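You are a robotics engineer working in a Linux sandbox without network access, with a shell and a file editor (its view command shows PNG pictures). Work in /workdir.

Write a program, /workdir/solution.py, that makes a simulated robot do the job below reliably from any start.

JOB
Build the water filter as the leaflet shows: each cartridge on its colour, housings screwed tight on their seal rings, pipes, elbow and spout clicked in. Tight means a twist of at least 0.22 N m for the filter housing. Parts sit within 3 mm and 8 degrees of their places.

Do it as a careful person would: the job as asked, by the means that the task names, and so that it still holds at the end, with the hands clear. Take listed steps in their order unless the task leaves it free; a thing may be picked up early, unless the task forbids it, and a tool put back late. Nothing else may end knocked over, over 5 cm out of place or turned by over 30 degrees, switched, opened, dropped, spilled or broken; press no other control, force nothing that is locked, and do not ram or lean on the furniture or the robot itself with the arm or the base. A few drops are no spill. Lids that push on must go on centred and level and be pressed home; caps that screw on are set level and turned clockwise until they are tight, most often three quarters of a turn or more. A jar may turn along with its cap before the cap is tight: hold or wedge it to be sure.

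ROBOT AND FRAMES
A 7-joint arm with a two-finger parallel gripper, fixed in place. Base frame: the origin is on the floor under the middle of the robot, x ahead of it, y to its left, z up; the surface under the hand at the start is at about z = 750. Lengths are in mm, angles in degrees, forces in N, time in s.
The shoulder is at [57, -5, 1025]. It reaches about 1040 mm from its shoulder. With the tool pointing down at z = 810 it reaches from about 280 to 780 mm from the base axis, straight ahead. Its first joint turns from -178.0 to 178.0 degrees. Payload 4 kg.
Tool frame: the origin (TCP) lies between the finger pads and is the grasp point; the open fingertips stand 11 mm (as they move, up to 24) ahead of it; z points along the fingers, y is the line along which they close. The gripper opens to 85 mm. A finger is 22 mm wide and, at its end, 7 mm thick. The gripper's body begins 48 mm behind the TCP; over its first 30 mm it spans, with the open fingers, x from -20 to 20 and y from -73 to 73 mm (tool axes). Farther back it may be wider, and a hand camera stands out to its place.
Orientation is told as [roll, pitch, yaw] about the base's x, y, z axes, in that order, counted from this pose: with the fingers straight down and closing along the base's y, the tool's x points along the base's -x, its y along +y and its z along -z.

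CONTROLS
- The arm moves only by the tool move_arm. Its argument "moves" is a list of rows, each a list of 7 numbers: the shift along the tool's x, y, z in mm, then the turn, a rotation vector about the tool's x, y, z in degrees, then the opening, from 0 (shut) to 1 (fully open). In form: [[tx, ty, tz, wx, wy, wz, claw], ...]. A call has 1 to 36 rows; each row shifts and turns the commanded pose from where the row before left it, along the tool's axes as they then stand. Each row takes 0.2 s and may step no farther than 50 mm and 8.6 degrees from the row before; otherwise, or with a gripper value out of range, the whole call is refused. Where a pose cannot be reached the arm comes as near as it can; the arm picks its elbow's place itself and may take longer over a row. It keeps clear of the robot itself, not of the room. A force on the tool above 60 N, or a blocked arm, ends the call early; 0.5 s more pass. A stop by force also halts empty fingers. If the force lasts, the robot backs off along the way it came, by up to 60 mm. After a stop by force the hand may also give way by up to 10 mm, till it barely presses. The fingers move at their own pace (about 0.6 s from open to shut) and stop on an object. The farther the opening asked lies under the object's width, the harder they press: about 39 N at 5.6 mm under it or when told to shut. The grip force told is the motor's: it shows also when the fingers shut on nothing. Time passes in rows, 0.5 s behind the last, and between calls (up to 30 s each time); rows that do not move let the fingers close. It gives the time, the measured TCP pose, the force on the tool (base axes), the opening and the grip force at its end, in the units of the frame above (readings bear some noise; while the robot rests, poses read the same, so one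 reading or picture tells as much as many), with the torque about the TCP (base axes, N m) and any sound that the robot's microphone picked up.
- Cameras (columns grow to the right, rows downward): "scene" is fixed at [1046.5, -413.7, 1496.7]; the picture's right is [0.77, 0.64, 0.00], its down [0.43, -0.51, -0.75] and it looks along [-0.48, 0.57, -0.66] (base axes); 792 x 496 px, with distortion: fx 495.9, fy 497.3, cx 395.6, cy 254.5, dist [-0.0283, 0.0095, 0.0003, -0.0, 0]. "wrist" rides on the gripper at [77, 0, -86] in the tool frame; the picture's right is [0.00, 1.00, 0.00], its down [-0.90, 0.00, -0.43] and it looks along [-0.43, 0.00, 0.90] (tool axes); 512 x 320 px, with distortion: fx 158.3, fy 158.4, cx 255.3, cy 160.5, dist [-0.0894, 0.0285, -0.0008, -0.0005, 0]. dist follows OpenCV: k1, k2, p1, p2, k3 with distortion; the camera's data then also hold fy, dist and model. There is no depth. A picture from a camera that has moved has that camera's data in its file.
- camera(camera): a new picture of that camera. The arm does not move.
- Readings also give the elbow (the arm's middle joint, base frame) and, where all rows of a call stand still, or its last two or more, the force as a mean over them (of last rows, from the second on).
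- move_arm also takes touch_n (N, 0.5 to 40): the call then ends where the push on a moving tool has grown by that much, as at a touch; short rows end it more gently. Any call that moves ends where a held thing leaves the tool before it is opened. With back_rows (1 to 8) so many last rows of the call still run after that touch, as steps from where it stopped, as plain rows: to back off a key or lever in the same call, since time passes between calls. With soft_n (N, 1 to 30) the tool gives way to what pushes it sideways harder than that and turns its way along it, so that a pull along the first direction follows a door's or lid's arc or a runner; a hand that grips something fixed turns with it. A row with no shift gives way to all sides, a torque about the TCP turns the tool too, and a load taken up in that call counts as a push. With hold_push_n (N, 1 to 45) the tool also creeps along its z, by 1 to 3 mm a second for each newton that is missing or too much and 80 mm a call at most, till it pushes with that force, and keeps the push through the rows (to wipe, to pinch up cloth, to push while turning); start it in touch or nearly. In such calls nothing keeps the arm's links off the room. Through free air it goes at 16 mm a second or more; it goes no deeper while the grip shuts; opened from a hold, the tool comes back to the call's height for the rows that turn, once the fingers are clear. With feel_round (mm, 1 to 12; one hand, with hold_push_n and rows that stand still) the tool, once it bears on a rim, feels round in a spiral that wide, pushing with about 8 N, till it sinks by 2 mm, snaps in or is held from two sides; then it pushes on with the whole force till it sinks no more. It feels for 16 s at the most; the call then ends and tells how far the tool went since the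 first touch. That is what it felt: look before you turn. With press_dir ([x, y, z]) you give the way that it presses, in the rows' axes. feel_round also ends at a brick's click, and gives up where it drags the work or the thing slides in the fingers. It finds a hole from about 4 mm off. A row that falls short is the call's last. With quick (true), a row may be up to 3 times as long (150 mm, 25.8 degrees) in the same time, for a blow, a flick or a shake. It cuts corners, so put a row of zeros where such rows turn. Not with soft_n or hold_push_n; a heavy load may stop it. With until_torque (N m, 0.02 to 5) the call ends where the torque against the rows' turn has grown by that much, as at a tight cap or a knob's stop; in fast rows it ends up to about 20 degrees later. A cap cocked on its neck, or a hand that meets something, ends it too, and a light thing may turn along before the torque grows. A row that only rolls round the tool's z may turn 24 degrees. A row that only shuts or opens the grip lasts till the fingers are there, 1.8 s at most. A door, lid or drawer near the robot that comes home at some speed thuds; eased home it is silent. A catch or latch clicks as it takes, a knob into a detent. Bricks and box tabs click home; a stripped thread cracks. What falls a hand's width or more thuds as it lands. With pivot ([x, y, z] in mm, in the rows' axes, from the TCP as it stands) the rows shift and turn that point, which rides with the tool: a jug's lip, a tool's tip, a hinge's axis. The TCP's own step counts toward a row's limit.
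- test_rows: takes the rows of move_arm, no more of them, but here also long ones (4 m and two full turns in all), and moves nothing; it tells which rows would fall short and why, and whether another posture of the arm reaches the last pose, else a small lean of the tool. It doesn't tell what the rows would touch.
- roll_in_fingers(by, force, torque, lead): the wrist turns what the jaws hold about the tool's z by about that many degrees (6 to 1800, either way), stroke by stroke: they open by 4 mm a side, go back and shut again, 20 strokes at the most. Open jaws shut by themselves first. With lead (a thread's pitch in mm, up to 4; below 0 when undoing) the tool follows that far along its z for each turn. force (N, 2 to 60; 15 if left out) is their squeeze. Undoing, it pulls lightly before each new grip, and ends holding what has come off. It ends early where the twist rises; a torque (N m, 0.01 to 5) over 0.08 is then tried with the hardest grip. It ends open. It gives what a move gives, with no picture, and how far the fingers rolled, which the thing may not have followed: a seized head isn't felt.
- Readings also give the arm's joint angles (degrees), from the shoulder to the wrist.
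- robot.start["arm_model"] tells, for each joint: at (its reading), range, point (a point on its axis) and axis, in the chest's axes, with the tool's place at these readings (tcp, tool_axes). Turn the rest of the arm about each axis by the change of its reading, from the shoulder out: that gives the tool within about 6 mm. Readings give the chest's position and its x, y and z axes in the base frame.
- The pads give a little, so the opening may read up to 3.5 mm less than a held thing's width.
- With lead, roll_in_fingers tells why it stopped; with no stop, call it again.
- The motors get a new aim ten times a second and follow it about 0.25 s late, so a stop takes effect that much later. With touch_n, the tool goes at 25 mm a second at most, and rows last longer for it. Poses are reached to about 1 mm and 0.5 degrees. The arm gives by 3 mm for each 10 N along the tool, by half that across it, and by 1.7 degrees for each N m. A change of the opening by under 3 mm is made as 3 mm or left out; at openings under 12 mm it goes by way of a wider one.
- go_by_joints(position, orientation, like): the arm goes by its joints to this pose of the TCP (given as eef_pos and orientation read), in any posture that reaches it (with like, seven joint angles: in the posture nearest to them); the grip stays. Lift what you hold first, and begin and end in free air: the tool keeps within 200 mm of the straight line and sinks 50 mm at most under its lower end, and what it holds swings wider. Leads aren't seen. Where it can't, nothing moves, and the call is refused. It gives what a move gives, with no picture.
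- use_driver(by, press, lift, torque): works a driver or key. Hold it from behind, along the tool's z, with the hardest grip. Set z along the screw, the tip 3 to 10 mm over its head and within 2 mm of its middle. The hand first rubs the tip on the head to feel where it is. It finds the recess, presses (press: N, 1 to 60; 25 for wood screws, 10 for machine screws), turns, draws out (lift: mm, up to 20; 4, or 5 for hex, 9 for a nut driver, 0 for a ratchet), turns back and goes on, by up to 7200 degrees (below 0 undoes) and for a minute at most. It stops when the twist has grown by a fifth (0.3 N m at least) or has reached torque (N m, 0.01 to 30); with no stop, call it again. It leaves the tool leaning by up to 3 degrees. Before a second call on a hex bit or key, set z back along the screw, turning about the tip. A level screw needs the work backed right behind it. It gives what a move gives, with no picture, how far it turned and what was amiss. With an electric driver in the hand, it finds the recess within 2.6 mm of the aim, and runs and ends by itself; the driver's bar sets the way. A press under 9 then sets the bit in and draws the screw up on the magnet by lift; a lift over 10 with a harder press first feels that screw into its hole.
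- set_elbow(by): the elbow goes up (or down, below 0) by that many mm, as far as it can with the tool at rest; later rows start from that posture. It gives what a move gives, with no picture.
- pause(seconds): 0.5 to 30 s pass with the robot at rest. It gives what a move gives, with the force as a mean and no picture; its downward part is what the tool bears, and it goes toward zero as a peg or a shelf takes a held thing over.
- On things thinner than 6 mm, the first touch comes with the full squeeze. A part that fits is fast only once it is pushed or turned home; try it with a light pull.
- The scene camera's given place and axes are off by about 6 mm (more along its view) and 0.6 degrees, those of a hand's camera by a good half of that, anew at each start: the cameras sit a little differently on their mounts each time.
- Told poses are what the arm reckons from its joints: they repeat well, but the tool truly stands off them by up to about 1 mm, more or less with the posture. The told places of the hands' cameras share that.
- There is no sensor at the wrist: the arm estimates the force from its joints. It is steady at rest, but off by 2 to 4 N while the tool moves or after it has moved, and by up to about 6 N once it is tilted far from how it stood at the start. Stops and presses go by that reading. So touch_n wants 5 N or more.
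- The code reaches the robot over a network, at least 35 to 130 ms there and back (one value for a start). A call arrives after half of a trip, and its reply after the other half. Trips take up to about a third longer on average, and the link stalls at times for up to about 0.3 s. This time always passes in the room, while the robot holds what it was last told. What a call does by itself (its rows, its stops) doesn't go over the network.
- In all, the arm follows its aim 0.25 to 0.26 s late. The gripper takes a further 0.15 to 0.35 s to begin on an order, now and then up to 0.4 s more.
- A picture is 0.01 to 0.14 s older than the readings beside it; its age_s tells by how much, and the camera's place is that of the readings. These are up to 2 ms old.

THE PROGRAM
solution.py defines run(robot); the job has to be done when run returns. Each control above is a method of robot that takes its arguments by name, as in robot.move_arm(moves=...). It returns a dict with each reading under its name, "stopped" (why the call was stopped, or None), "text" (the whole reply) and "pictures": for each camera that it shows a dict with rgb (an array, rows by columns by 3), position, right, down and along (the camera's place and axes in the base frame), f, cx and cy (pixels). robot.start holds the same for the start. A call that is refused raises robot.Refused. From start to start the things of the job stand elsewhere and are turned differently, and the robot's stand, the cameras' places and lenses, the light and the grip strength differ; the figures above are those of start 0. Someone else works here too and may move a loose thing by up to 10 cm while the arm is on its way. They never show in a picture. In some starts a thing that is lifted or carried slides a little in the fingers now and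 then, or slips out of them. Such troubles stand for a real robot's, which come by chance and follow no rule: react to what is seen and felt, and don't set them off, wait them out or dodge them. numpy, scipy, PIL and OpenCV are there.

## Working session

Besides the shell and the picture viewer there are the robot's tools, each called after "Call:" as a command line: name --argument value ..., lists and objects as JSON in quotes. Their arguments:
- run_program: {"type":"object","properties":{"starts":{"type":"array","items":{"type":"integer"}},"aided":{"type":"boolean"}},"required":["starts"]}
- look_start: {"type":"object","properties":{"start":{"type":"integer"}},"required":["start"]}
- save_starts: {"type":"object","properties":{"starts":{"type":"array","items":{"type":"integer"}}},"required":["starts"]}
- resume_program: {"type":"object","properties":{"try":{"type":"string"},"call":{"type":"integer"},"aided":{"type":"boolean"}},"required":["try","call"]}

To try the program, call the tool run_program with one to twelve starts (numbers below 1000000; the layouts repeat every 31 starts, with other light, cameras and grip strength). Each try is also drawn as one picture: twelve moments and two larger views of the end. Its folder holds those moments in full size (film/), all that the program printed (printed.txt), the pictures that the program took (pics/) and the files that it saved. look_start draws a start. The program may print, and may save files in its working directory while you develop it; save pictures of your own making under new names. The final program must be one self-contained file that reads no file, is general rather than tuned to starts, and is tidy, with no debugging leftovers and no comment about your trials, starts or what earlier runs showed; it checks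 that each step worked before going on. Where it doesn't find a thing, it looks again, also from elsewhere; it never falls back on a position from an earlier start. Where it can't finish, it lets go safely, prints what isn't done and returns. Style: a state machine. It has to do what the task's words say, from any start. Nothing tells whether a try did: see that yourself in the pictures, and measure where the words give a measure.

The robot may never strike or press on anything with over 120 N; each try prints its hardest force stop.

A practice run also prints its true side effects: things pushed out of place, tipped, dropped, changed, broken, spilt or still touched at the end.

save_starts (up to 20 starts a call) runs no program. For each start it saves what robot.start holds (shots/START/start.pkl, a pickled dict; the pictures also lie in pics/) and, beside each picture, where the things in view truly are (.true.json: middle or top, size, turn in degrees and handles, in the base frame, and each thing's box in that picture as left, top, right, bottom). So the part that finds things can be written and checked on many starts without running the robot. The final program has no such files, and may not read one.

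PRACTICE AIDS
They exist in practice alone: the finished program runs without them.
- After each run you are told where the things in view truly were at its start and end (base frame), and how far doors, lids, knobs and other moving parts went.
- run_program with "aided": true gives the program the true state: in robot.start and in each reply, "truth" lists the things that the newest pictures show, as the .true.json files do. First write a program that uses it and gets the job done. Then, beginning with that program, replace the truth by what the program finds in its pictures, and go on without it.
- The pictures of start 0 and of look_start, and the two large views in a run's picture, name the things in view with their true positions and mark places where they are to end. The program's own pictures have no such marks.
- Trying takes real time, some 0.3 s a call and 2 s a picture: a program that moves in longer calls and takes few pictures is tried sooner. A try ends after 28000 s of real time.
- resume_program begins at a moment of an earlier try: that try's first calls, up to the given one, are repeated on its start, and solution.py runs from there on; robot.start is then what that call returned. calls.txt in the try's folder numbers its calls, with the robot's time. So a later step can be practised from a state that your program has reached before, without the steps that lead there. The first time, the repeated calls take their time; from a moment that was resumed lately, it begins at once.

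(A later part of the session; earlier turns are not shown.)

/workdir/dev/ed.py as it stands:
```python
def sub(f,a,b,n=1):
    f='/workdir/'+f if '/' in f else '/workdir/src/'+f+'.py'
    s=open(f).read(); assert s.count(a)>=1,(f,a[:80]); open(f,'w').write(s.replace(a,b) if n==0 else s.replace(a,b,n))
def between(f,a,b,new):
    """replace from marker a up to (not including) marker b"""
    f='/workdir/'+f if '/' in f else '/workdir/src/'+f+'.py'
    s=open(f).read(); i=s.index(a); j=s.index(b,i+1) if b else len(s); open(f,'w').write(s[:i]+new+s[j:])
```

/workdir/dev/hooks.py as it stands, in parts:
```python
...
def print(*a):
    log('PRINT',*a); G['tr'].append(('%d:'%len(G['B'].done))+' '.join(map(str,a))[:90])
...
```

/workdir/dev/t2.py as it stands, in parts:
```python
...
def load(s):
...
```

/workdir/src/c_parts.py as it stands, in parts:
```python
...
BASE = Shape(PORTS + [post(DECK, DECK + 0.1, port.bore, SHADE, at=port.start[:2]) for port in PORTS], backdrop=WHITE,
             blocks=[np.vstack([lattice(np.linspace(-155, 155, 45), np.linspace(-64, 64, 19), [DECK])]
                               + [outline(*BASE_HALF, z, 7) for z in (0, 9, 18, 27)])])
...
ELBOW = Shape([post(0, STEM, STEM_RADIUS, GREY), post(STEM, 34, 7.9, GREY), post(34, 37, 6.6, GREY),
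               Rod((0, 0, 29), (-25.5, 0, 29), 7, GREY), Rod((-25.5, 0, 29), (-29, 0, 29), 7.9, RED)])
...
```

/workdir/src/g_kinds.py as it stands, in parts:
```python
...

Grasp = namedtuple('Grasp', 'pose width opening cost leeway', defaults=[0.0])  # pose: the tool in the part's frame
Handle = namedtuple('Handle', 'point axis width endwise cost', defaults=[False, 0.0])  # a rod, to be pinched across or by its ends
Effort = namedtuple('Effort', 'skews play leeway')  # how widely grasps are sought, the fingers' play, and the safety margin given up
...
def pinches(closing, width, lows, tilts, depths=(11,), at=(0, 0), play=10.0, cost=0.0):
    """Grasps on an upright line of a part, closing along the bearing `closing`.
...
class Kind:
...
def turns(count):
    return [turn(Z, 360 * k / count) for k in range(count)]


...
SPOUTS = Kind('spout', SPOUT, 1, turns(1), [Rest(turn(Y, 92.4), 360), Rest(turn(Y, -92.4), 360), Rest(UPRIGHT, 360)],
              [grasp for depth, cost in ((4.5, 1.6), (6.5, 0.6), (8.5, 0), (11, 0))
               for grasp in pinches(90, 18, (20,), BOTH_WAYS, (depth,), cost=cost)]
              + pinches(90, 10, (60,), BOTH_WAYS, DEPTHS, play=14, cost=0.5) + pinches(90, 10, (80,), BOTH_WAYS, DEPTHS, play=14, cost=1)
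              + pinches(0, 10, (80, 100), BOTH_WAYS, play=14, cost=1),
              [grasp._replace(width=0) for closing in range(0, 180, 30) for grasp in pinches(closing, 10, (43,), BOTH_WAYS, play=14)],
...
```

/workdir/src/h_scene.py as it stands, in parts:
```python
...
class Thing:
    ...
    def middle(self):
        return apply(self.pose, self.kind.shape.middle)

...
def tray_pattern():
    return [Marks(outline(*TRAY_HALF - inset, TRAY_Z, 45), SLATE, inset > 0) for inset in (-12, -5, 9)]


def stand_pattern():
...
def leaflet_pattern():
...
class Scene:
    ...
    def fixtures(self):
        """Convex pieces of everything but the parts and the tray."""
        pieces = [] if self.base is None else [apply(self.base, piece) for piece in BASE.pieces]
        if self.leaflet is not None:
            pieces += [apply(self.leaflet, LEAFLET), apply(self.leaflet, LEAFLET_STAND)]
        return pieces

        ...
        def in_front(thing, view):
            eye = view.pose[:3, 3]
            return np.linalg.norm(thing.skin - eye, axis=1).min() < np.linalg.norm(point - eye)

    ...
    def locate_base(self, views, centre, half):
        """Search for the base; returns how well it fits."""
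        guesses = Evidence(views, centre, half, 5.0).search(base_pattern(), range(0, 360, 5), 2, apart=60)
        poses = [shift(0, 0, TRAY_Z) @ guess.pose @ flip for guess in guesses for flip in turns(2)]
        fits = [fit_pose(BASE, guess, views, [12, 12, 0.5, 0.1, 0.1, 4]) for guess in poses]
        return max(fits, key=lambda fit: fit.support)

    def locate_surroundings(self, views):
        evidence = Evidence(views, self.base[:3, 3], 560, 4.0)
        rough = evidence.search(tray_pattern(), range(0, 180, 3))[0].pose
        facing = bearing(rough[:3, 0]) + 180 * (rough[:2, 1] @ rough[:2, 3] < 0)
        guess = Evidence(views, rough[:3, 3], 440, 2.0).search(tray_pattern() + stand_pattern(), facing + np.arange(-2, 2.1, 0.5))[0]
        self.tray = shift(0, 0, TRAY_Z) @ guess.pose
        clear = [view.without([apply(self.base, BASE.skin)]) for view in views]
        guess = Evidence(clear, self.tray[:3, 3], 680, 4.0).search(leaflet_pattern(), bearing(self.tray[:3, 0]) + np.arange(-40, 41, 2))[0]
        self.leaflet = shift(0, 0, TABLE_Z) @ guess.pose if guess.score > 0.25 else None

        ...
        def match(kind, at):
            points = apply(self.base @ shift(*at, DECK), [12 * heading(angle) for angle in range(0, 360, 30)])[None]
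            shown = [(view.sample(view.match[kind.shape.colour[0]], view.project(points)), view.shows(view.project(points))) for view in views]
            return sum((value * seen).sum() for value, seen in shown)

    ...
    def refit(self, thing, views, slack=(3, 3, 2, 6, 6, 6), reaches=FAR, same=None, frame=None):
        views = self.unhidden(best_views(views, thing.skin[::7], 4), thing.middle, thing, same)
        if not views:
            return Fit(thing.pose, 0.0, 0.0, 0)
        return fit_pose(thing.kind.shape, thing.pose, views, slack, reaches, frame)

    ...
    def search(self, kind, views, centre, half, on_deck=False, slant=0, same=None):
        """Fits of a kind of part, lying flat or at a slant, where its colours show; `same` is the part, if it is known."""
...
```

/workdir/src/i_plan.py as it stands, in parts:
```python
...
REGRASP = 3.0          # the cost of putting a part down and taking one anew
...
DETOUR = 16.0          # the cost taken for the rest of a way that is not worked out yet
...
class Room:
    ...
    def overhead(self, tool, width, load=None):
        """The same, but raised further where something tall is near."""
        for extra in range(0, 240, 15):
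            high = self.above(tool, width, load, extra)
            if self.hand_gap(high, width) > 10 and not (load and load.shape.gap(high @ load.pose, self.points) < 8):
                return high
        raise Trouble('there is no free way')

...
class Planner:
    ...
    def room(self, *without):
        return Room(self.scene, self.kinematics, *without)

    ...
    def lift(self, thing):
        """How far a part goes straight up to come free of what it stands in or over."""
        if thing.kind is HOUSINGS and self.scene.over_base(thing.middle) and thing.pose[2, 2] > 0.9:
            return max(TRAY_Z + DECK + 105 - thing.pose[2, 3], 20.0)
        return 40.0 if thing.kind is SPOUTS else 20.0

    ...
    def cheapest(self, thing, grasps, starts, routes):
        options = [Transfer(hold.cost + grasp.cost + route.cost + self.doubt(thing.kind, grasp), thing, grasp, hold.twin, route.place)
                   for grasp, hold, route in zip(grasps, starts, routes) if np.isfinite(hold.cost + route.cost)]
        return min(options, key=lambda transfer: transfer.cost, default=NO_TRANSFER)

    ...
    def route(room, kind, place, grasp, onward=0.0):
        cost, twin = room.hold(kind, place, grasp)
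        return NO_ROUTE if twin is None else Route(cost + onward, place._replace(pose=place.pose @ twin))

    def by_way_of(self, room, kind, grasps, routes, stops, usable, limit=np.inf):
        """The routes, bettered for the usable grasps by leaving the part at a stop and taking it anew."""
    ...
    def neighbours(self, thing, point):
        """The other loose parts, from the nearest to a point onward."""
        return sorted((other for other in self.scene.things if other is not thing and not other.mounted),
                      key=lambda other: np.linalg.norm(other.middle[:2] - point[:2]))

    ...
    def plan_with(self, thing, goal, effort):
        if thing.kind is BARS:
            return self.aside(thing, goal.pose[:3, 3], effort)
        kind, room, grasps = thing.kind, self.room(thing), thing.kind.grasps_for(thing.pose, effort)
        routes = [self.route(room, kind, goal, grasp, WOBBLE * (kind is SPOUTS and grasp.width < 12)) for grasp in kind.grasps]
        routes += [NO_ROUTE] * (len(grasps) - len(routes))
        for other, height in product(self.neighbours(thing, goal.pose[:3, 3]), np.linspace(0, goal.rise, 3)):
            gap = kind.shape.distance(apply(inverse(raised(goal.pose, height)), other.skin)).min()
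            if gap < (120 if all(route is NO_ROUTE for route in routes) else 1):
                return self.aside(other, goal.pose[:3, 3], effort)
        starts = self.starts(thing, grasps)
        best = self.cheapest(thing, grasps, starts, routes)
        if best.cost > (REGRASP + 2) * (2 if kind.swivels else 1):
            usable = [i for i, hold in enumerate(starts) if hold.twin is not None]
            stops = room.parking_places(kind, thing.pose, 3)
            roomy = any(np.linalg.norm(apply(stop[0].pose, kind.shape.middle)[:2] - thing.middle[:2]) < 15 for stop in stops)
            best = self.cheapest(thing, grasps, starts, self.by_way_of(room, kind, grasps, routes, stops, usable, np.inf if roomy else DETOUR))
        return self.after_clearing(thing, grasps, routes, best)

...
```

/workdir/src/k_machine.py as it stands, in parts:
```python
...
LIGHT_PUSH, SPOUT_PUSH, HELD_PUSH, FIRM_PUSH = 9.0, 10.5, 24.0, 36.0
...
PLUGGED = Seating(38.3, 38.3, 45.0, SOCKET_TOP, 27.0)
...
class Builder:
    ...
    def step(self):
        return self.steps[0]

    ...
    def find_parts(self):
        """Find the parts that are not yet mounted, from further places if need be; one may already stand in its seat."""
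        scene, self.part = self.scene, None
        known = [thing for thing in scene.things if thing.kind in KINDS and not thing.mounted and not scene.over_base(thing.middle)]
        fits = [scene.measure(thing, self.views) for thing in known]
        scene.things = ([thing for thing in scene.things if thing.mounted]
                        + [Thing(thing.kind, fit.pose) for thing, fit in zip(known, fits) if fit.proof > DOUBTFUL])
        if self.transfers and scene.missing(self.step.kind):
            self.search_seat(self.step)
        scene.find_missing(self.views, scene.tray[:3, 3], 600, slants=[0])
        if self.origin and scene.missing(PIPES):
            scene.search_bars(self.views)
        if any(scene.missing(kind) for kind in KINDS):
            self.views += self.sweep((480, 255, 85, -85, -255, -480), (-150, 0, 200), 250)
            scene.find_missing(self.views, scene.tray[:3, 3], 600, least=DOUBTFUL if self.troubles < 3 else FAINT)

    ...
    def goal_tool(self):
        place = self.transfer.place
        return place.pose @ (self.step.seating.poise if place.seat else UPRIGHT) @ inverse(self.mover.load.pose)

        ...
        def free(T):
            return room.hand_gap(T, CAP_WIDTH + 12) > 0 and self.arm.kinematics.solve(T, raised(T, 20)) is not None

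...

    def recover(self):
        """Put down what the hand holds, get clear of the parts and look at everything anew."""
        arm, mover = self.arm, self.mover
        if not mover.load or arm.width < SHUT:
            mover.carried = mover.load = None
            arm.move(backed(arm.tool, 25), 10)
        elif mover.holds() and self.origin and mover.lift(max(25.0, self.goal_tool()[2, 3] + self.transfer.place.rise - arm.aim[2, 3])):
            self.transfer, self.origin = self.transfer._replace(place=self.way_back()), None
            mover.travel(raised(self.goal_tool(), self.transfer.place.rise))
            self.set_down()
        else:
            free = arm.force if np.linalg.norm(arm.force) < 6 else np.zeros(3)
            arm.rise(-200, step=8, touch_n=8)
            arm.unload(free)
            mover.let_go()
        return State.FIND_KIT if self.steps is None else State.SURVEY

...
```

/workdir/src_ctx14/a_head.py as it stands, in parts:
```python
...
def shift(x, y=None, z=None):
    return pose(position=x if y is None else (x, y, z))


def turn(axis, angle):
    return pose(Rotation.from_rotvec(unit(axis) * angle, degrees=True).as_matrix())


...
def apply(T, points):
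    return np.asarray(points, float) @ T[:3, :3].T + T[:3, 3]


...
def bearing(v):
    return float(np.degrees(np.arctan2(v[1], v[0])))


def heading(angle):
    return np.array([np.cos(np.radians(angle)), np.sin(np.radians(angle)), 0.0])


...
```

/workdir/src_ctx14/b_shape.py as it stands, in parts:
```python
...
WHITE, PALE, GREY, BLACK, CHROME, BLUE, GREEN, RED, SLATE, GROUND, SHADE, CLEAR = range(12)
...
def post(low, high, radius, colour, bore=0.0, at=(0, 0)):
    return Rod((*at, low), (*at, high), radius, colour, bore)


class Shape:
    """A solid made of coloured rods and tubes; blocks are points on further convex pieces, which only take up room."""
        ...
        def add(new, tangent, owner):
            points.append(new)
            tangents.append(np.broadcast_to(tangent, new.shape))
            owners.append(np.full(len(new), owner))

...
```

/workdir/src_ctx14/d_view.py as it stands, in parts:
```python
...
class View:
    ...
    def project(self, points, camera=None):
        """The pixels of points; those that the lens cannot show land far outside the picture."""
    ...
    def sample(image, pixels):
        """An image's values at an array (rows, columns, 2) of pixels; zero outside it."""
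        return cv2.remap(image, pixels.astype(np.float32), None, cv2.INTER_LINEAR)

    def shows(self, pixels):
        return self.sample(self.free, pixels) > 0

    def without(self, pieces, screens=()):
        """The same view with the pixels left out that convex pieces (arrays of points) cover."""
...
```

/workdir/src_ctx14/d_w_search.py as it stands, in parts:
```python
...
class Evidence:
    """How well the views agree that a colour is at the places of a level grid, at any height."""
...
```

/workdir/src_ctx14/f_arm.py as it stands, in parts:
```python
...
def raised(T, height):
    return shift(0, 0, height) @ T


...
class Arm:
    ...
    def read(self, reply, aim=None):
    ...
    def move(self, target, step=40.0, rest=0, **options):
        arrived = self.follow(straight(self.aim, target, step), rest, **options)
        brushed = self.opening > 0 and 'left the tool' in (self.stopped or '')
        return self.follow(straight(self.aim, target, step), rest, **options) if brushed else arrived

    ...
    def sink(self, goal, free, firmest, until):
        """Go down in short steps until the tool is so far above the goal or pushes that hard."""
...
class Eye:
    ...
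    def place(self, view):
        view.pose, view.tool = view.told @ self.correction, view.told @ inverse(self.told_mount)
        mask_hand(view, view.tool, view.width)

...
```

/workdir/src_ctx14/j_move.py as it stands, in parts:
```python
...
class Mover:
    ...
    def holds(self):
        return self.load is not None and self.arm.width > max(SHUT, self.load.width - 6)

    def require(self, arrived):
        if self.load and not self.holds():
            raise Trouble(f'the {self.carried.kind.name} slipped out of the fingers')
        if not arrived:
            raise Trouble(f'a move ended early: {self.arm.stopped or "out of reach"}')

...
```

```bash
cd /workdir; sed -i 's/if self.origin and scene.missing(PIPES):/if self.transfer and scene.missing(PIPES):/' src/k_machine.py; python3 dev/t39.py | cut -c1-110; cat src/a_head.py; cat src/f_arm.py
```

```text
033_start12433 [array([466.63, 385.27, 808.58])]
   0.9491525423728814
    pipe park cost 11.2 w12/20 gc6.1 lean 40>22 [  0.    0.    1.  765.7] 5.1s
033_start12501 [array([600.73, 325.65, 798.66])]
   0.7705260619504471
    pipe park cost 11.0 w12/20 gc6.5 lean 14>16 [  0.    0.    1.  765.7] 2.0s
033_start12457 [array([357.7 , 392.77, 800.06])]
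   0.9648990204759892
    pipe park cost 5.2 w56/66 gc1.4 lean 15>22 [  0.    0.    1.  765.7] 1.4s
033_start12436 [array([448.78, 361.15, 801.2 ])]
   0.9347688433794318
    pipe park cost 10.0 w12/20 gc6.5 lean 7>16 [  0.    0.    1.  765.7] 3.8s
    pipe park cost 13.6 w56/66 gc1.4 lean 44>45 [  0.   -1.    0.  771.6] 1.3s
    pipe seat cost 4.0 w56/66 gc1.1 lean 45>45 [  0.     0.     1.   792.96] 2.3s
"""Build the three-stage water filter of the leaflet.

The hand camera finds every part by its colours and its shape, and measures it again in the fingers.
A state machine takes the parts in the leaflet's order: pipes, elbow, seal rings, cartridges, housings, spout.
Lengths are in mm, angles in degrees, forces in N. A pose is a 4 x 4 matrix in the robot's base frame.
"""
from collections import namedtuple
from copy import copy
from dataclasses import dataclass, field
from enum import Enum, auto
from itertools import combinations, permutations, product, takewhile

import cv2
import numpy as np
from scipy.optimize import least_squares
from scipy.spatial import KDTree
from scipy.spatial.transform import Rotation

cv2.setNumThreads(1)

# ---------------------------------------------------------------------------------------------- poses

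X, Y, Z = np.eye(3)


def unit(v):
    v = np.asarray(v, float)
    return v / np.maximum(np.linalg.norm(v, axis=-1, keepdims=True), 1e-9)


def pose(rotation=np.eye(3), position=(0, 0, 0)):
    out = np.eye(4)
    out[:3, :3], out[:3, 3] = rotation, position
    return out


def shift(x, y=None, z=None):
    return pose(position=x if y is None else (x, y, z))


def turn(axis, angle):
    return pose(Rotation.from_rotvec(unit(axis) * angle, degrees=True).as_matrix())


def twist(six):
    """The pose given by a shift and a rotation vector."""
    return pose(cv2.Rodrigues(np.radians(six[3:6]))[0], six[:3])


def untwist(T):
    return np.r_[T[:3, 3], Rotation.from_matrix(T[:3, :3]).as_rotvec(degrees=True)]


def inverse(T):
    return pose(T[:3, :3].T, -T[:3, :3].T @ T[:3, 3])


def apply(T, points):
    return np.asarray(points, float) @ T[:3, :3].T + T[:3, 3]


def about(point, T):
    """The motion T, carried out about a point instead of the origin."""
    return shift(point) @ T @ shift(-np.asarray(point, float))


def angle_between(a, b):
    return float(np.degrees(np.arccos(np.clip(unit(a) @ unit(b), -1, 1))))


def aligning(a, b):
    """The smallest turn that takes direction a to direction b."""
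    axis = np.cross(a, b)
    return turn(axis if np.linalg.norm(axis) > 1e-9 else np.cross(a, [0.6, 0.48, 0.64]), angle_between(a, b))


def bearing(v):
    return float(np.degrees(np.arctan2(v[1], v[0])))


def heading(angle):
    return np.array([np.cos(np.radians(angle)), np.sin(np.radians(angle)), 0.0])


def wrap(angle):
    return (angle + 180) % 360 - 180


def ramp(value, zero, one):
    return np.clip((value - zero) / (one - zero), 0, 1)


# ---------------------------------------------------------------------------------------------- the arm

POINTING_DOWN = np.diag([-1.0, 1.0, -1.0])
ROWS_PER_CALL = 36
SWIVELS = np.array([0, 15, -15, 30, -30, 45, -45, 60, -60])


class Trouble(Exception):
    """A step did not go as planned; the state machine decides what to do next."""


def spin(axis, angles):
    """Rotation matrices about one coordinate axis."""
    angles = np.radians(np.atleast_1d(angles))
    i, j = (axis + 1) % 3, (axis + 2) % 3
    out = np.zeros((len(angles), 3, 3))
    out[:, axis, axis] = 1
    out[:, i, i] = out[:, j, j] = np.cos(angles)
    out[:, j, i], out[:, i, j] = np.sin(angles), -np.sin(angles)
    return out


class Kinematics:
    """The arm as a ball-jointed shoulder, an elbow and a ball-jointed wrist; good to about 2 degrees."""

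    def __init__(self, start):
        model = start['arm_model']
        points = np.array(model['point'])
        self.shoulder = np.array(start['chest position']) + [*points[0, :2], points[1, 2]]
        self.upper, self.fore, self.hand = np.linalg.norm(np.diff([*points[1::2], model['tcp']], axis=0), axis=1)
        self.low, self.high = np.array(model['range']).T
        self.span = self.upper + self.fore - 8

    def stretch(self, T):
        """How far the wrist is from the shoulder."""
        return np.linalg.norm(T[..., :3, 3] - self.hand * T[..., :3, 2] - self.shoulder, axis=-1)

    def within_reach(self, T):
        """The pose, drawn in level toward the robot as far as the arm's length and its wrist's range demand."""
        wrist = T[:3, 3] - self.hand * T[:3, 2] - self.shoulder
        allowed = np.sqrt(max((self.span - 5) ** 2 - wrist[2] ** 2, 0))
        inward = -heading(bearing(wrist))
        drawn = [shift((max(0.0, np.hypot(*wrist[:2]) - allowed) + more) * inward) @ T for more in range(0, 180, 30)]
        return next((each for each in drawn if self.postures(each)[1].any()), drawn[0])

    def postures(self, T):
        """Joint angles for a pose, one row for each swivel of the elbow; and which rows are within range."""
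        distance = self.stretch(T)
        if not 250 < distance < self.span:
            return np.zeros((len(SWIVELS), 7)), np.zeros(len(SWIVELS), bool)
        wrist = T[:3, 3] - self.hand * T[:3, 2] - self.shoulder
        line = wrist / distance
        up = unit(Z - line * line[2])
        along = (self.upper ** 2 - self.fore ** 2 + distance ** 2) / (2 * distance)
        swivel = np.radians(SWIVELS)[:, None]
        elbow = along * line + np.sqrt(self.upper ** 2 - along ** 2) * (np.cos(swivel) * up + np.sin(swivel) * np.cross(line, up))
        frame, joints = np.tile(np.eye(3), (len(SWIVELS), 1, 1)), []
        for link, sense in ((elbow / self.upper, 1), ((wrist - elbow) / self.fore, -1), (T[:3, 2] + 0 * elbow, -1)):
            local = np.einsum('nji,nj->ni', frame, link)
            swing, bend = np.degrees(np.arctan2(local[:, 1], local[:, 0])), np.degrees(np.arccos(np.clip(local[:, 2], -1, 1)))
            joints += [sense * swing, bend]
            frame = frame @ spin(2, swing) @ spin(1, bend)
        local = T[:3, 0] @ frame
        joints = np.c_[np.transpose(joints), wrap(180 - np.degrees(np.arctan2(local[:, 1], local[:, 0])))]
        margin = np.array([10, 4, 25, 4, 25, 4, 15])
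        return joints, ((joints > self.low + margin) & (joints < self.high - margin)).all(1) & (joints[:, 5] > 15)

    def solve(self, *poses):
        """Joint angles for poses that follow each other without the wrist turning over; None if there are none."""
        solved = [self.postures(T) for T in poses]
        joints, good = np.array([s[0] for s in solved]), np.array([s[1] for s in solved]).all(0)
        good &= (np.abs(np.diff(joints, axis=0)) < 120).all((0, 2))
        return joints[:, good.argmax()] if good.any() else None

    def forward(self, joints):
        """The tool's poses for rows of joint angles."""
        q = np.atleast_2d(joints).T
        upper = spin(2, q[0]) @ spin(1, q[1])
        fore = upper @ spin(2, -q[2]) @ spin(1, q[3])
        out = np.tile(np.eye(4), (q.shape[1], 1, 1))
        out[:, :3, :3] = fore @ spin(2, -q[4]) @ spin(1, q[5]) @ spin(2, 180 - q[6])
        out[:, :3, 3] = self.shoulder + self.upper * upper[..., 2] + self.fore * fore[..., 2] + self.hand * out[:, :3, 2]
        return out


def straight(start, end, step=40.0, angle=7.5):
    """Evenly spaced poses after `start` up to `end`."""
    change = untwist(inverse(start) @ end)
    count = int(max(1, np.ceil(np.linalg.norm(change[:3]) / step), np.ceil(np.linalg.norm(change[3:]) / angle)))
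    return [start @ twist(change * k / count) for k in range(1, count + 1)]


def pointing(position, azimuth, lean=0.0):
    """The tool pointing down with its camera toward a bearing, and with its fingers leaning that way."""
    return shift(position) @ turn(Z, azimuth + 180) @ pose(POINTING_DOWN) @ turn(Y, lean)


def raised(T, height):
    return shift(0, 0, height) @ T


def backed(T, distance):
    return T @ shift(0, 0, -distance)


class Arm:
    """Moves the tool through poses and keeps the latest readings.

    `tool` is the measured pose and `aim` the commanded one. At rest in free air the aim is set to the measured pose,
    so that the next move makes up for the arm's standing error.
    """

    GIVE, BEND = 0.12, 0.2  # mm for each newton: to yield to a force from the side; that the arm bends outward under a push

    def __init__(self, robot):
        self.robot = robot
        self.kinematics = Kinematics(robot.start)
        self.sounds, self.opening, self.borne = '', FULL_WIDTH, 0.0
        self.read(robot.start)

    def read(self, reply, aim=None):
        rotation = Rotation.from_euler('xyz', reply['orientation'], degrees=True).as_matrix()
        self.tool = pose(rotation @ POINTING_DOWN, reply['eef_pos'])
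        self.joints = np.array(reply['joint angles'], float)
        self.force = np.array(reply.get('mean force', reply['wrist_force']), float)
        self.torque = np.array(reply['wrist_torque'], float)
        self.width, self.stopped = reply['grip_width'], reply['stopped']
        self.aim = self.tool if aim is None or self.stopped else aim
        self.sounds += str(reply.get('heard', ''))

    def follow(self, poses, rest=0, **options):
        """Pass through the poses and stand still for some rows; tells whether the tool got there unhindered."""
        angle = 25.0 if options.get('quick') else 8.4
        poses = [T for a, b in zip([self.aim, *poses], poses) for T in straight(a, b, 48, angle)] + poses[-1:] * rest
        while poses:
            chunk, poses = poses[:ROWS_PER_CALL], poses[ROWS_PER_CALL:]
            rows = [[*untwist(inverse(a) @ b).tolist(), self.opening / FULL_WIDTH] for a, b in zip([self.aim, *chunk], chunk)]
            self.read(self.robot.move_arm(moves=rows, **options), chunk[-1])
            miss = untwist(inverse(chunk[-1]) @ self.tool)
            if self.stopped or np.linalg.norm(miss[:3]) > 10 or np.linalg.norm(miss[3:]) > 4:
                self.aim = self.aim if np.linalg.norm(self.force) > 7 else self.tool
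                return False
        return True

    def move(self, target, step=40.0, rest=0, **options):
        arrived = self.follow(straight(self.aim, target, step), rest, **options)
        brushed = self.opening > 0 and 'left the tool' in (self.stopped or '')
        return self.follow(straight(self.aim, target, step), rest, **options) if brushed else arrived

    def rise(self, height, **options):
        return self.move(raised(self.aim, height), **options)

    def set_opening(self, width):
        self.opening = float(np.clip(width, 0, FULL_WIDTH))
        self.follow([self.aim])

    def settle(self):
        """Come to rest in free air; returns the force that is read there."""
        self.read(self.robot.pause(seconds=0.5))
        self.borne = 0.0
        return self.force

    def step_under(self, load, height, push):
        """Step up or down, yield to the load's sideways part, and make up for the arm's bending under a push."""
        aside = self.GIVE * load * [1, 1, 0] * (abs(load[2]) > 2.5) + self.BEND * (self.borne - push) * heading(bearing(self.tool[:3, 3]))
        self.borne = push
        self.move(shift(aside + height * Z) @ self.aim, 4, rest=2)

    def unload(self, free):
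        """Yield until the tool hardly presses or pulls."""
        for _ in range(4):
            load = self.force - free
            if abs(load[2]) < 3:
                return
            self.step_under(load, 0.5 * (load[2] - 1), 0.0)

    def sink(self, goal, free, firmest, until):
        """Go down in short steps until the tool is so far above the goal or pushes that hard."""
        heard = len(self.sounds)
        for _ in range(24):
            load = self.force - free
            if self.tool[2, 3] - goal[2, 3] < until or load[2] > firmest or 'snap' in self.sounds[heard:]:
                break
            self.step_under(load, -3, load[2] + 2 if load[2] > 2.5 else 0.0)
        return self.tool[2, 3] - goal[2, 3] < until

    def rock(self, pivot, radius):
        """Circle round and twist a little, to ease what the tool holds into an opening."""
        circle = [about(pivot, shift(radius * heading(angle)) @ turn(Z, 1.5 * heading(2 * angle)[1])) for angle in range(0, 721, 60)]
        self.follow([T @ self.aim for T in circle] + [self.aim], rest=2)

    def go_by_joints(self, target, joints):
        angles = Rotation.from_matrix(target[:3, :3] @ POINTING_DOWN).as_euler('xyz', degrees=True)
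        try:
            self.read(self.robot.go_by_joints(position=target[:3, 3].tolist(), orientation=angles.tolist(), like=joints.tolist()))
        except self.robot.Refused:
            return False
        return not self.stopped


class Eye:
    """The hand camera, with the correction of its mount."""

    def __init__(self, arm):
        self.arm = arm
        self.whites = []
        self.told_mount = inverse(arm.tool) @ View(arm.robot.start['pictures']['wrist'], []).told
        self.correction = np.eye(4)

    @property
    def mount(self):
        return self.told_mount @ self.correction

    def look(self):
        self.arm.settle()
        view = View(self.arm.robot.camera(camera='wrist')['pictures']['wrist'], self.whites)
        view.width = self.arm.width
        self.place(view)
        return view

    def place(self, view):
        view.pose, view.tool = view.told @ self.correction, view.told @ inverse(self.told_mount)
        mask_hand(view, view.tool, view.width)

    def calibrate(self, views, base):
        """Find the mount's correction and the base's pose together, from views of the base from several sides."""
        slack = np.r_[20, 20, 0.1, 0.05, 0.05, 5, 5, 5, 8, 0.6, 0.6, 0.6, np.tile([0.3] * 3 + [0.04] * 3, len(views))]
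        state = np.zeros(len(slack))

        def cameras(state):
            return [view.told @ twist(state[6:12]) @ twist(own) for view, own in zip(views, state[12:].reshape(-1, 6))]

        for reach in (9, 7, 5, 4, 3, 2, 2):
            for view, camera in zip(views, cameras(state)):
                view.pose = camera
            found = [find_edges(view, BASE, base @ twist(state), reach) for view in views]

            def errors(state):
                return np.concatenate([softened(edge_errors(edges, base @ twist(state), camera), reach / 4) * np.sqrt(edges.weights) * 2
                                       for edges, camera in zip(found, cameras(state))] + [state / slack])

            state = least_squares(errors, state, max_nfev=5, x_scale=slack).x
        self.correction = twist(state[6:12])
        for view in views:
            self.place(view)
        return base @ twist(state)
```

```bash
cd /workdir; cat src/[a-z]_*.py > /tmp/final.py; cat > dev/lint.py <<'E'
import ast,re,collections
s=open('/tmp/final.py').read(); t=ast.parse(s)
words=collections.Counter(re.findall(r'[A-Za-z_]\w*',re.sub(r'#.*','',re.sub(r'""".*?"""','',s,flags=re.S))))
defs=set()
for n in ast.walk(t):
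    if isinstance(n,(ast.FunctionDef,ast.ClassDef)): defs.add(n.name)
    if isinstance(n,ast.Name) and isinstance(n.ctx,ast.Store): defs.add(n.id)
    if isinstance(n,ast.Attribute) and isinstance(n.ctx,ast.Store): defs.add(n.attr)
    if isinstance(n,ast.alias): defs.add((n.asname or n.name).split('.')[0])
    if isinstance(n,ast.arg): defs.add(n.arg)
print('once:',[d for d in defs if words[d]<2 and words[d.upper()]<2])
for f in ast.walk(t):
    if isinstance(f,ast.FunctionDef):
        st={n.id for n in ast.walk(f) if isinstance(n,ast.Name) and isinstance(n.ctx,ast.Store)}|{a.arg for a in ast.walk(f) if isinstance(a,ast.arg)}
        ld={n.id for n in ast.walk(f) if isinstance(n,ast.Name) and isinstance(n.ctx,ast.Load)}
        if st-ld-{'_','self'}: print(f.name,st-ld-{'_','self'})
L=s.split('\n'); print(len(L),'lines; >120:',sum(len(l)>120 for l in L),'>130:',sum(len(l)>130 for l in L),'>140:',sum(len(l)>140 for l in L),max(map(len,L)))
E
python3 dev/lint.py; sed -n 50,70p src/e_hand.py; awk 'length>130{print FILENAME":"FNR": "$0}' src/*.py | sed 's/src\///'
```

```text
once: ['__post_init__', 'field']
2403 lines; >120: 112 >130: 43 >140: 8 148
def box_distance(boxes, points):
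    """The distance from each box to the nearest of the points; negative if one is inside."""
    if not len(points):
        return np.full(len(boxes), np.inf)
    gap = np.maximum(boxes[:, None, 0] - points, points - boxes[:, None, 1])
    return (np.linalg.norm(np.maximum(gap, 0), axis=2) + np.minimum(gap.max(2), 0)).min(1)


def mask_hand(view, tool, width):
    """Mark the pixels that the hand covers."""
    view.free[:] = 1
    for corners in box_corners(np.vstack([finger_boxes(width), BODY_BOXES[:1]])):
        points = np.vstack([(corners[:, None] * (1 - k) + corners * k).reshape(-1, 3) for k in (0, 0.25, 0.5)])
        outline = cv2.convexHull(np.int32(view.project(apply(tool, points)) * 8))
        cv2.fillConvexPoly(view.free, outline, 0, shift=3)
    view.free = cv2.erode(view.free, np.ones((3, 3), np.uint8))


c_parts.py:18: NECK_PIECES = [np.array([(*at, z) + 30 * heading(angle) for angle in range(0, 360, 20) for z in (DECK, NECK_TOP)]) for at in NECKS]
c_parts.py:46: MINERAL = Shape([post(low, high, 19.2, colour, 4.6) for low, high, colour in ((8, 91, GREEN), (99, 100, GREEN), (0, 8, CLEAR), (91, 99, CLEAR))])
d_view.py:57:         blend = np.minimum(*(cv2.dilate(cv2.erode(match, np.ones((3, 3))), np.ones((7, 7))) for match in (slate, wood)))  # looks grey
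d_view.py:63:             CHROME: np.maximum(ramp(hue, 0.24, 0.12) * ramp(light, -1.2, -0.7) * (1 - blend), ramp(light, -0.12, 0.1) * (1 - wood)),
d_view.py:211:         matches += [view.sample(view.match[colour], pixels)[0, colours == colour] for colour in set(shape.colour) - {SHADE, CLEAR}]
d_view.py:241:     sections, contrasts = np.concatenate([edges.sections for edges in found]), np.concatenate([edges.contrasts for edges in found])
d_w_search.py:41:                 to, source = (tuple(slice(max(0, k), max(0, self.size + min(0, k))) for k in (sign * i, sign * j)) for sign in (-1, 1))
d_w_search.py:68:         gap = np.minimum(gap, np.linalg.norm(points - chosen[-1], axis=1)) if len(chosen) > 1 else np.linalg.norm(points - chosen[0], axis=1)
f_arm.py:165:         aside = self.GIVE * load * [1, 1, 0] * (abs(load[2]) > 2.5) + self.BEND * (self.borne - push) * heading(bearing(self.tool[:3, 3]))
f_arm.py:189:         circle = [about(pivot, shift(radius * heading(angle)) @ turn(Z, 1.5 * heading(2 * angle)[1])) for angle in range(0, 721, 60)]
f_arm.py:239:                 return np.concatenate([softened(edge_errors(edges, base @ twist(state), camera), reach / 4) * np.sqrt(edges.weights) * 2
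g_kinds.py:4: Handle = namedtuple('Handle', 'point axis width endwise cost', defaults=[False, 0.0])  # a rod, to be pinched across or by its ends
g_kinds.py:5: Effort = namedtuple('Effort', 'skews play leeway')  # how widely grasps are sought, the fingers' play, and the safety margin given up
g_kinds.py:6: Rest = namedtuple('Rest', 'orientation period lift', defaults=[0.0])  # a way to lie, the yaw after which it looks the same, and how high
g_kinds.py:31:     tools = [pointing(point, line + side, tilt) @ shift(11 * np.sign(tilt), 0, -fingertip(width)) for side in (90, -90) for tilt in tilts]
g_kinds.py:82:                     pinched = pinches(0, handle.width, (-half,), (tilt,), (depth,), play=8 if skew else 10, cost=handle.cost + 0.8 + abs(skew) / 20)
g_kinds.py:105: ELBOWS = Kind('elbow', ELBOW, 1, turns(1), [Rest(turn(X, 90), 360), Rest(turn(X, -90), 360), Rest(UPRIGHT, 360), Rest(UPSIDE_DOWN, 360)],
g_kinds.py:114:               + pinches(90, 10, (60,), BOTH_WAYS, DEPTHS, play=14, cost=0.5) + pinches(90, 10, (80,), BOTH_WAYS, DEPTHS, play=14, cost=1)
g_kinds.py:116:               [grasp._replace(width=0) for closing in range(0, 180, 30) for grasp in pinches(closing, 10, (43,), BOTH_WAYS, play=14)],
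h_scene.py:108:         return [view.without([piece for thing in others if in_front(thing, view) for piece in thing.pieces], screens) for view in views]
h_scene.py:121:         guess = Evidence(views, rough[:3, 3], 440, 2.0).search(tray_pattern() + stand_pattern(), facing + np.arange(-2, 2.1, 0.5))[0]
h_scene.py:124:         guess = Evidence(clear, self.tray[:3, 3], 680, 4.0).search(leaflet_pattern(), bearing(self.tray[:3, 0]) + np.arange(-40, 41, 2))[0]
h_scene.py:131:             shown = [(view.sample(view.match[kind.shape.colour[0]], view.project(points)), view.shows(view.project(points))) for view in views]
h_scene.py:213:         known = [piece for thing in self.things if thing is not same for piece in thing.pieces] + ([] if on_deck else self.fixtures())
h_scene.py:238:         fit = max((self.refit(Thing(SPOUTS, T), views, (1.5, 1.5, 0.2, 1.5, 1.5, 10), frame=T) for T in poses), key=lambda each: each.support)
i_plan.py:140:         stops = [[Place(shift(*spot[:2], 0) @ turn(Z, yaw) @ resting(kind.shape, orientation, spot[2] + drop)) for orientation, drop in way]
i_plan.py:157:         return 2.5 * sum(kind is other and np.abs(untwist(inverse(bad.pose) @ grasp.pose)).max() < 8 for other, bad in self.failed)
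i_plan.py:175:         options = [Transfer(hold.cost + grasp.cost + route.cost + self.doubt(thing.kind, grasp), thing, grasp, hold.twin, route.place)
i_plan.py:195:                     better[i] = min(better[i], self.route(room, kind, place, grasps[i], onward + REGRASP + k), key=lambda r: r.cost)
i_plan.py:232:             best = self.cheapest(thing, grasps, starts, self.by_way_of(room, kind, grasps, routes, stops, usable, np.inf if roomy else DETOUR))
i_plan.py:253:                 free = list(takewhile(lambda T: self.kinematics.solve(tools[0], T) is not None and room.hand_gap(T, grasp.width) > 0, tools))
i_plan.py:286:         near, routes = self.neighbours(thing, thing.middle)[:4], [route._replace(cost=min(route.cost, DETOUR)) for route in routes]
j_move.py:40:             self.require(arm.move(room.overhead(raised(arm.tool, 50), arm.width, self.load), step) or np.linalg.norm(arm.force) < 15)
k_machine.py:13: SLIPPED_ON = Seating(DECK, NECK_TOP + 0.5, NECK_TOP + 3.5, NECK_TOP + 3, 20.0, about((*RING_WALL, 0), turn(Y, -3)) @ shift(-0.4, 0, 0))
k_machine.py:20: RETRY_OFFSETS = ((0, 0), (2.2, 0), (-2.2, 0), (1.1, 1.9), (-1.1, -1.9), (4.4, 0), (-4.4, 0), (-1.1, 1.9), (1.1, -1.9), (6.6, 0), (-6.6, 0))
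k_machine.py:95:         low = step.kind.swivels or miss[2] + step.seating.home < step.seating.entered + 3.5  # a single stem cannot rest on the rim
k_machine.py:150:         known = [thing for thing in scene.things if thing.kind in KINDS and not thing.mounted and not scene.over_base(thing.middle)]
k_machine.py:296:             fits += [fit_pose(self.mover.load.shape, raised(guess, -drop), [self.unconfused(view)], FALLEN, NEAR) for drop in (6, 12, 18, 26)]
k_machine.py:339:         self.mover.require(self.arm.move(shift(apply(turn(Z, sight), (*offset, height))) @ self.goal_tool(), 7, rest=1, touch_n=9))
k_machine.py:394:         push, radii = (SPOUT_PUSH, ()) if self.step.kind is SPOUTS else (LIGHT_PUSH / (1 if seating is PLUGGED else 2), (1.2, 1.8))
k_machine.py:401:         if arm.sink(goal, free, 4.5, 1.5 if seating is PLUGGED else -5) and 'snap' not in arm.sounds and arm.force[2] - free[2] < 4:
k_machine.py:408:         """The best fit of a part in its seat, at any height that it can have there; on a single stem it can lean till it clicks."""
k_machine.py:624:         elif mover.holds() and self.origin and mover.lift(max(25.0, self.goal_tool()[2, 3] + self.transfer.place.rise - arm.aim[2, 3])):
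```

```bash
cd /workdir; cp -r src src_ctx15a; cat > /tmp/e.py <<'E'
exec(open('/workdir/dev/ed.py').read())
sub('a_head',"from dataclasses import dataclass, field","from dataclasses import dataclass")
sub('a_head','''A state machine takes the parts in the leaflet's order: pipes, elbow, seal rings, cartridges, housings, spout.
''','''A state machine takes the parts in the leaflet's order: pipes, elbow, seal rings, cartridges, housings, spout.

    FIND_KIT -> NEXT_STEP -> LOCATE -> PLAN -> PICK -> CARRY -> SEAT -> CHECK -> NEXT_STEP ... -> INSPECT -> END

PLAN may first have a part moved for a better grasp (SET_DOWN, SHOVE). CHECK finishes a part that is not home yet
(PRESS, SWIVEL, FLATTEN, WIPE, SCREW). Any trouble leads by RECOVER and SURVEY to NEXT_STEP, too much to GIVE_UP.

''')
sub('h_scene','"""Search for the base; returns how well it fits."""','"""The best fit of the base within a square."""')
sub('c_parts',"""MINERAL = Shape([post(low, high, 19.2, colour, 4.6) for low, high, colour in ((8, 91, GREEN), (99, 100, GREEN), (0, 8, CLEAR), (91, 99, CLEAR))])""",
"""MINERAL = Shape([post(low, high, 19.2, colour, 4.6)
                 for low, high, colour in ((8, 91, GREEN), (99, 100, GREEN), (0, 8, CLEAR), (91, 99, CLEAR))])""")
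sub('d_view',"""    sections, contrasts = np.concatenate([edges.sections for edges in found]), np.concatenate([edges.contrasts for edges in found])
""","""    sections = np.concatenate([edges.sections for edges in found])
    contrasts = np.concatenate([edges.contrasts for edges in found])
""")
sub('d_w_search',"""        gap = np.minimum(gap, np.linalg.norm(points - chosen[-1], axis=1)) if len(chosen) > 1 else np.linalg.norm(points - chosen[0], axis=1)
""","""        distance = np.linalg.norm(points - chosen[-1], axis=1)
        gap = np.minimum(gap, distance) if len(chosen) > 1 else distance
""")
sub('f_arm',"""        aside = self.GIVE * load * [1, 1, 0] * (abs(load[2]) > 2.5) + self.BEND * (self.borne - push) * heading(bearing(self.tool[:3, 3]))
""","""        aside = self.GIVE * load * [1, 1, 0] * (abs(load[2]) > 2.5)
        aside += self.BEND * (self.borne - push) * heading(bearing(self.tool[:3, 3]))
""")
sub('g_kinds',"""Handle = namedtuple('Handle', 'point axis width endwise cost', defaults=[False, 0.0])  # a rod, to be pinched across or by its ends
Effort = namedtuple('Effort', 'skews play leeway')  # how widely grasps are sought, the fingers' play, and the safety margin given up
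Rest = namedtuple('Rest', 'orientation period lift', defaults=[0.0])  # a way to lie, the yaw after which it looks the same, and how high
""","""
# A rod of a part, to be pinched across or by its ends.
Handle = namedtuple('Handle', 'point axis width endwise cost', defaults=[False, 0.0])

# How widely grasps are sought, the fingers' play, and the safety margin that is given up.
Effort = namedtuple('Effort', 'skews play leeway')

# A way to lie, the yaw after which that looks the same, and the height over the floor at which the part is sought.
Rest = namedtuple('Rest', 'orientation period lift', defaults=[0.0])
""")
sub('g_kinds',"""Grasp = namedtuple('Grasp', 'pose width opening cost leeway', defaults=[0.0])  # pose: the tool in the part's frame
""","""# A way to take a part; its pose is the tool's in the part's frame.
Grasp = namedtuple('Grasp', 'pose width opening cost leeway', defaults=[0.0])
""")
sub('g_kinds',"""                    pinched = pinches(0, handle.width, (-half,), (tilt,), (depth,), play=8 if skew else 10, cost=handle.cost + 0.8 + abs(skew) / 20)
""","""                    play, cost = 8 if skew else 10, handle.cost + 0.8 + abs(skew) / 20
                    pinched = pinches(0, handle.width, (-half,), (tilt,), (depth,), play=play, cost=cost)
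""")
sub('g_kinds',"""ELBOWS = Kind('elbow', ELBOW, 1, turns(1), [Rest(""","""ELBOWS = Kind('elbow', ELBOW, 1, turns(1),
              [Rest(""")
sub('g_kinds',"""play=14, cost=0.5) + pinches(90, 10, (80,)""","""play=14, cost=0.5)
              + pinches(90, 10, (80,)""")
sub('h_scene',"""        return [view.without([piece for thing in others if in_front(thing, view) for piece in thing.pieces], screens) for view in views]
""","""        return [view.without([piece for thing in others if in_front(thing, view) for piece in thing.pieces], screens)
                for view in views]
""")
sub('h_scene',"""        guess = Evidence(views, rough[:3, 3], 440, 2.0).search(tray_pattern() + stand_pattern(), facing + np.arange(-2, 2.1, 0.5))[0]
""","""        evidence = Evidence(views, rough[:3, 3], 440, 2.0)
        guess = evidence.search(tray_pattern() + stand_pattern(), facing + np.arange(-2, 2.1, 0.5))[0]
""")
sub('h_scene',"""        clear = [view.without([apply(self.base, BASE.skin)]) for view in views]
        guess = Evidence(clear, self.tray[:3, 3], 680, 4.0).search(leaflet_pattern(), bearing(self.tray[:3, 0]) + np.arange(-40, 41, 2))[0]
""","""        evidence = Evidence([view.without([apply(self.base, BASE.skin)]) for view in views], self.tray[:3, 3], 680, 4.0)
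        guess = evidence.search(leaflet_pattern(), bearing(self.tray[:3, 0]) + np.arange(-40, 41, 2))[0]
""")
sub('h_scene',"""            shown = [(view.sample(view.match[kind.shape.colour[0]], view.project(points)), view.shows(view.project(points))) for view in views]
            return sum((value * seen).sum() for value, seen in shown)
""","""            colour, shown = kind.shape.colour[0], [(view, view.project(points)) for view in views]
            return sum((view.sample(view.match[colour], pixels) * view.shows(pixels)).sum() for view, pixels in shown)
""")
sub('h_scene',"""        known = [piece for thing in self.things if thing is not same for piece in thing.pieces] + ([] if on_deck else self.fixtures())
""","""        known = [piece for thing in self.things if thing is not same for piece in thing.pieces]
        known += [] if on_deck else self.fixtures()
""")
sub('h_scene',"""        fit = max((self.refit(Thing(SPOUTS, T), views, (1.5, 1.5, 0.2, 1.5, 1.5, 10), frame=T) for T in poses), key=lambda each: each.support)
""","""        fits = [self.refit(Thing(SPOUTS, T), views, (1.5, 1.5, 0.2, 1.5, 1.5, 10), frame=T) for T in poses]
        fit = max(fits, key=lambda each: each.support)
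""")
sub('i_plan',"""            roomy = any(np.linalg.norm(apply(stop[0].pose, kind.shape.middle)[:2] - thing.middle[:2]) < 15 for stop in stops)
            best = self.cheapest(thing, grasps, starts, self.by_way_of(room, kind, grasps, routes, stops, usable, np.inf if roomy else DETOUR))""",
"""            roomy = any(np.hypot(*(Thing(kind, stop[0].pose).middle - thing.middle)[:2]) < 15 for stop in stops)
            parked = self.by_way_of(room, kind, grasps, routes, stops, usable, np.inf if roomy else DETOUR)
            best = self.cheapest(thing, grasps, starts, parked)""")
sub('i_plan',"""                    better[i] = min(better[i], self.route(room, kind, place, grasps[i], onward + REGRASP + k), key=lambda r: r.cost)
""","""                    route = self.route(room, kind, place, grasps[i], onward + REGRASP + k)
                    better[i] = route if route.cost < better[i].cost else better[i]
""")
sub('i_plan',"""        near, routes = self.neighbours(thing, thing.middle)[:4], [route._replace(cost=min(route.cost, DETOUR)) for route in routes]
""","""        near = self.neighbours(thing, thing.middle)[:4]
        routes = [route._replace(cost=min(route.cost, DETOUR)) for route in routes]
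""")
sub('j_move',"""            self.require(arm.move(room.overhead(raised(arm.tool, 50), arm.width, self.load), step) or np.linalg.norm(arm.force) < 15)
""","""            high = room.overhead(raised(arm.tool, 50), arm.width, self.load)
            self.require(arm.move(high, step) or np.linalg.norm(arm.force) < 15)
""")
sub('k_machine',"""        self.mover.require(self.arm.move(shift(apply(turn(Z, sight), (*offset, height))) @ self.goal_tool(), 7, rest=1, touch_n=9))
""","""        target = shift(apply(turn(Z, sight), (*offset, height))) @ self.goal_tool()
        self.mover.require(self.arm.move(target, 7, rest=1, touch_n=9))
""")
sub('k_machine',"""        push, radii = (SPOUT_PUSH, ()) if self.step.kind is SPOUTS else (LIGHT_PUSH / (1 if seating is PLUGGED else 2), (1.2, 1.8))
""","""        light = LIGHT_PUSH if seating is PLUGGED else LIGHT_PUSH / 2
        push, radii = (SPOUT_PUSH, ()) if self.step.kind is SPOUTS else (light, (1.2, 1.8))
""")
sub('k_machine',"""        if arm.sink(goal, free, 4.5, 1.5 if seating is PLUGGED else -5) and 'snap' not in arm.sounds and arm.force[2] - free[2] < 4:
""","""        deep = arm.sink(goal, free, 4.5, 1.5 if seating is PLUGGED else -5)
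        if deep and 'snap' not in arm.sounds and arm.force[2] - free[2] < 4:
""")
sub('k_machine','''"""The best fit of a part in its seat, at any height that it can have there; on a single stem it can lean till it clicks."""''',
'''"""The best fit of a part in its seat, at any height; on a single stem it can lean till it clicks."""''')
sub('k_machine',"""        elif mover.holds() and self.origin and mover.lift(max(25.0, self.goal_tool()[2, 3] + self.transfer.place.rise - arm.aim[2, 3])):
""","""        elif mover.holds() and self.origin and self.lift_clear():
""")
sub('k_machine',"""    def recover(self):
""","""    def lift_clear(self):
        \"\"\"Lift the held part clear of the place that it was bound for; tells whether it came free.\"\"\"
        return self.mover.lift(max(25.0, self.goal_tool()[2, 3] + self.transfer.place.rise - self.arm.aim[2, 3]))

    def recover(self):
""")
E
python3 /tmp/e.py; cat > dev/wrap.py <<'E'
# break lines over LIMIT inside their brackets; checks that the syntax tree stays the same
import ast,glob,io,re,tokenize
LIMIT=120
for f in sorted(glob.glob('/workdir/src/[a-z]_*.py')):
    s0=s=open(f).read(); skip=set()
    while True:
        L=s.split('\n'); n=next((i for i,l in enumerate(L) if len(l)>LIMIT and l not in skip),None)
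        if n is None: break
        l=L[n]; toks=list(tokenize.generate_tokens(io.StringIO(s).readline)); stack=[]; cands=[]; prev=None; com=None; depth0=None
        for t in toks:
            if t.start[0]==n+1:
                if depth0 is None: depth0=len(stack)
                if t.type==tokenize.COMMENT: com=t
                if stack and prev is not None and prev.end[0]==n+1 and t.type not in(tokenize.NL,tokenize.NEWLINE,tokenize.COMMENT):
                    kind=0 if t.string=='for' else 1 if t.string in('if','and','or') else 2 if prev.string==',' and not stack[-1][2] else 3 if t.string in('+','*','else','@') and prev.string not in '([,' else None
                    col=stack[-1][1]+1
                    if kind is not None and t.start[1]-1<=LIMIT and t.start[1]>col+8 and col+len(l)-t.start[1]<=LIMIT: cands.append((len(stack)*4+kind,t.start[1] if kind==0 else -t.start[1],t.start[1],col))
            if t.string in '([{' and t.type==tokenize.OP: stack.append([*t.start,False])
            elif t.string in ')]}' and t.type==tokenize.OP: stack.pop()
            elif stack and t.string in('for','lambda'): stack[-1][2]=True
            prev=t
        ind=re.match(' *',l).group()
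        if com and com.start[1]>len(ind) and depth0==0 and com.start[1]-2<=LIMIT:
            L[n:n+1]=[ind+'# '+com.string[2].upper()+com.string[3:].rstrip('.')+'.',l[:com.start[1]].rstrip()]
        elif cands and not com:
            _,_,at,col=min(cands); L[n:n+1]=[l[:at].rstrip(),' '*col+l[at:]]
        else: skip.add(l); print(f[13:],n+1,l); continue
        s='\n'.join(L)
    assert ast.dump(ast.parse(s))==ast.dump(ast.parse(s0)); open(f,'w').write(s)
E
cp -r src /tmp/src_pre; python3 dev/wrap.py
```

```text
d_view.py 123 # proof: the same share, where they count fully, only edges with a change of colour are taken as found, and the colours must fit
d_view.py 128     """Points where the shape's colour should end in a view: places, pixels, outward normals, rods and the colours beyond."""
f_arm.py 84         out[:, :3, 3] = self.shoulder + self.upper * upper[..., 2] + self.fore * fore[..., 2] + self.hand * out[:, :3, 2]
g_kinds.py 38     """Ways to bear on a point from above with the lowest edges of the fingertips, which run along the bearing `line`."""
g_kinds.py 81         """The standard grasps, and those on the handles that suit the way the part lies, skewed about the handles' axes."""
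h_scene.py 167         """The pose of the lying spout, lowered: its underside mirrors the ground, so it seems to lie higher than it does."""
h_scene.py 216         """Fits of a kind of part, lying flat or at a slant, where its colours show; `same` is the part, if it is known."""
i_plan.py 53         """The cost of taking or leaving a part with the tool there: open along the fingers, and upward with the part."""
i_plan.py 73         """The cheapest of the twin ways to hold a part at a place by a grasp; one that swivels fits its seat any way round."""
i_plan.py 127         """Stops for a part that is now turned like T: each lists where it comes to rest, then where else it may be let go.
i_plan.py 129         A round part that lies can also be stood up, and one on its head laid down; one on a single stem must be laid down.
i_plan.py 273         """The ends of the stroke that is likely to push a part to where it is easiest to take; None if there is none."""
j_move.py 71         """Come at a part along the fingers and close them on it; `thinnest` admits a grip on a thinner stretch of it."""
k_machine.py 79                 state = State.END if state is State.GIVE_UP else State.GIVE_UP if self.troubles > MOST_TROUBLES else State.RECOVER
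k_machine.py 153         """Find the parts that are not yet mounted, from further places if need be; one may already stand in its seat."""
k_machine.py 285         """The view less the necks if a plain cartridge is held, as its outline is lost against a floor of its colour."""
k_machine.py 504         """The direction in which the ring stands highest, the best of the pushes on that side, and the tool's pose at its end."""
k_machine.py 562         """Wind the arm up against the cap in small steps with the hardest grip; tells whether the cap takes the twist."""
k_machine.py 628         """Where to put the held part down again: as it lay before or, if it has slid too far, with the hand as it stood."""
k_machine.py 631         if self.arm.kinematics.solve(tool, raised(tool, 20)) is not None and self.mover.room().hand_gap(tool, load.width) > -1:
```

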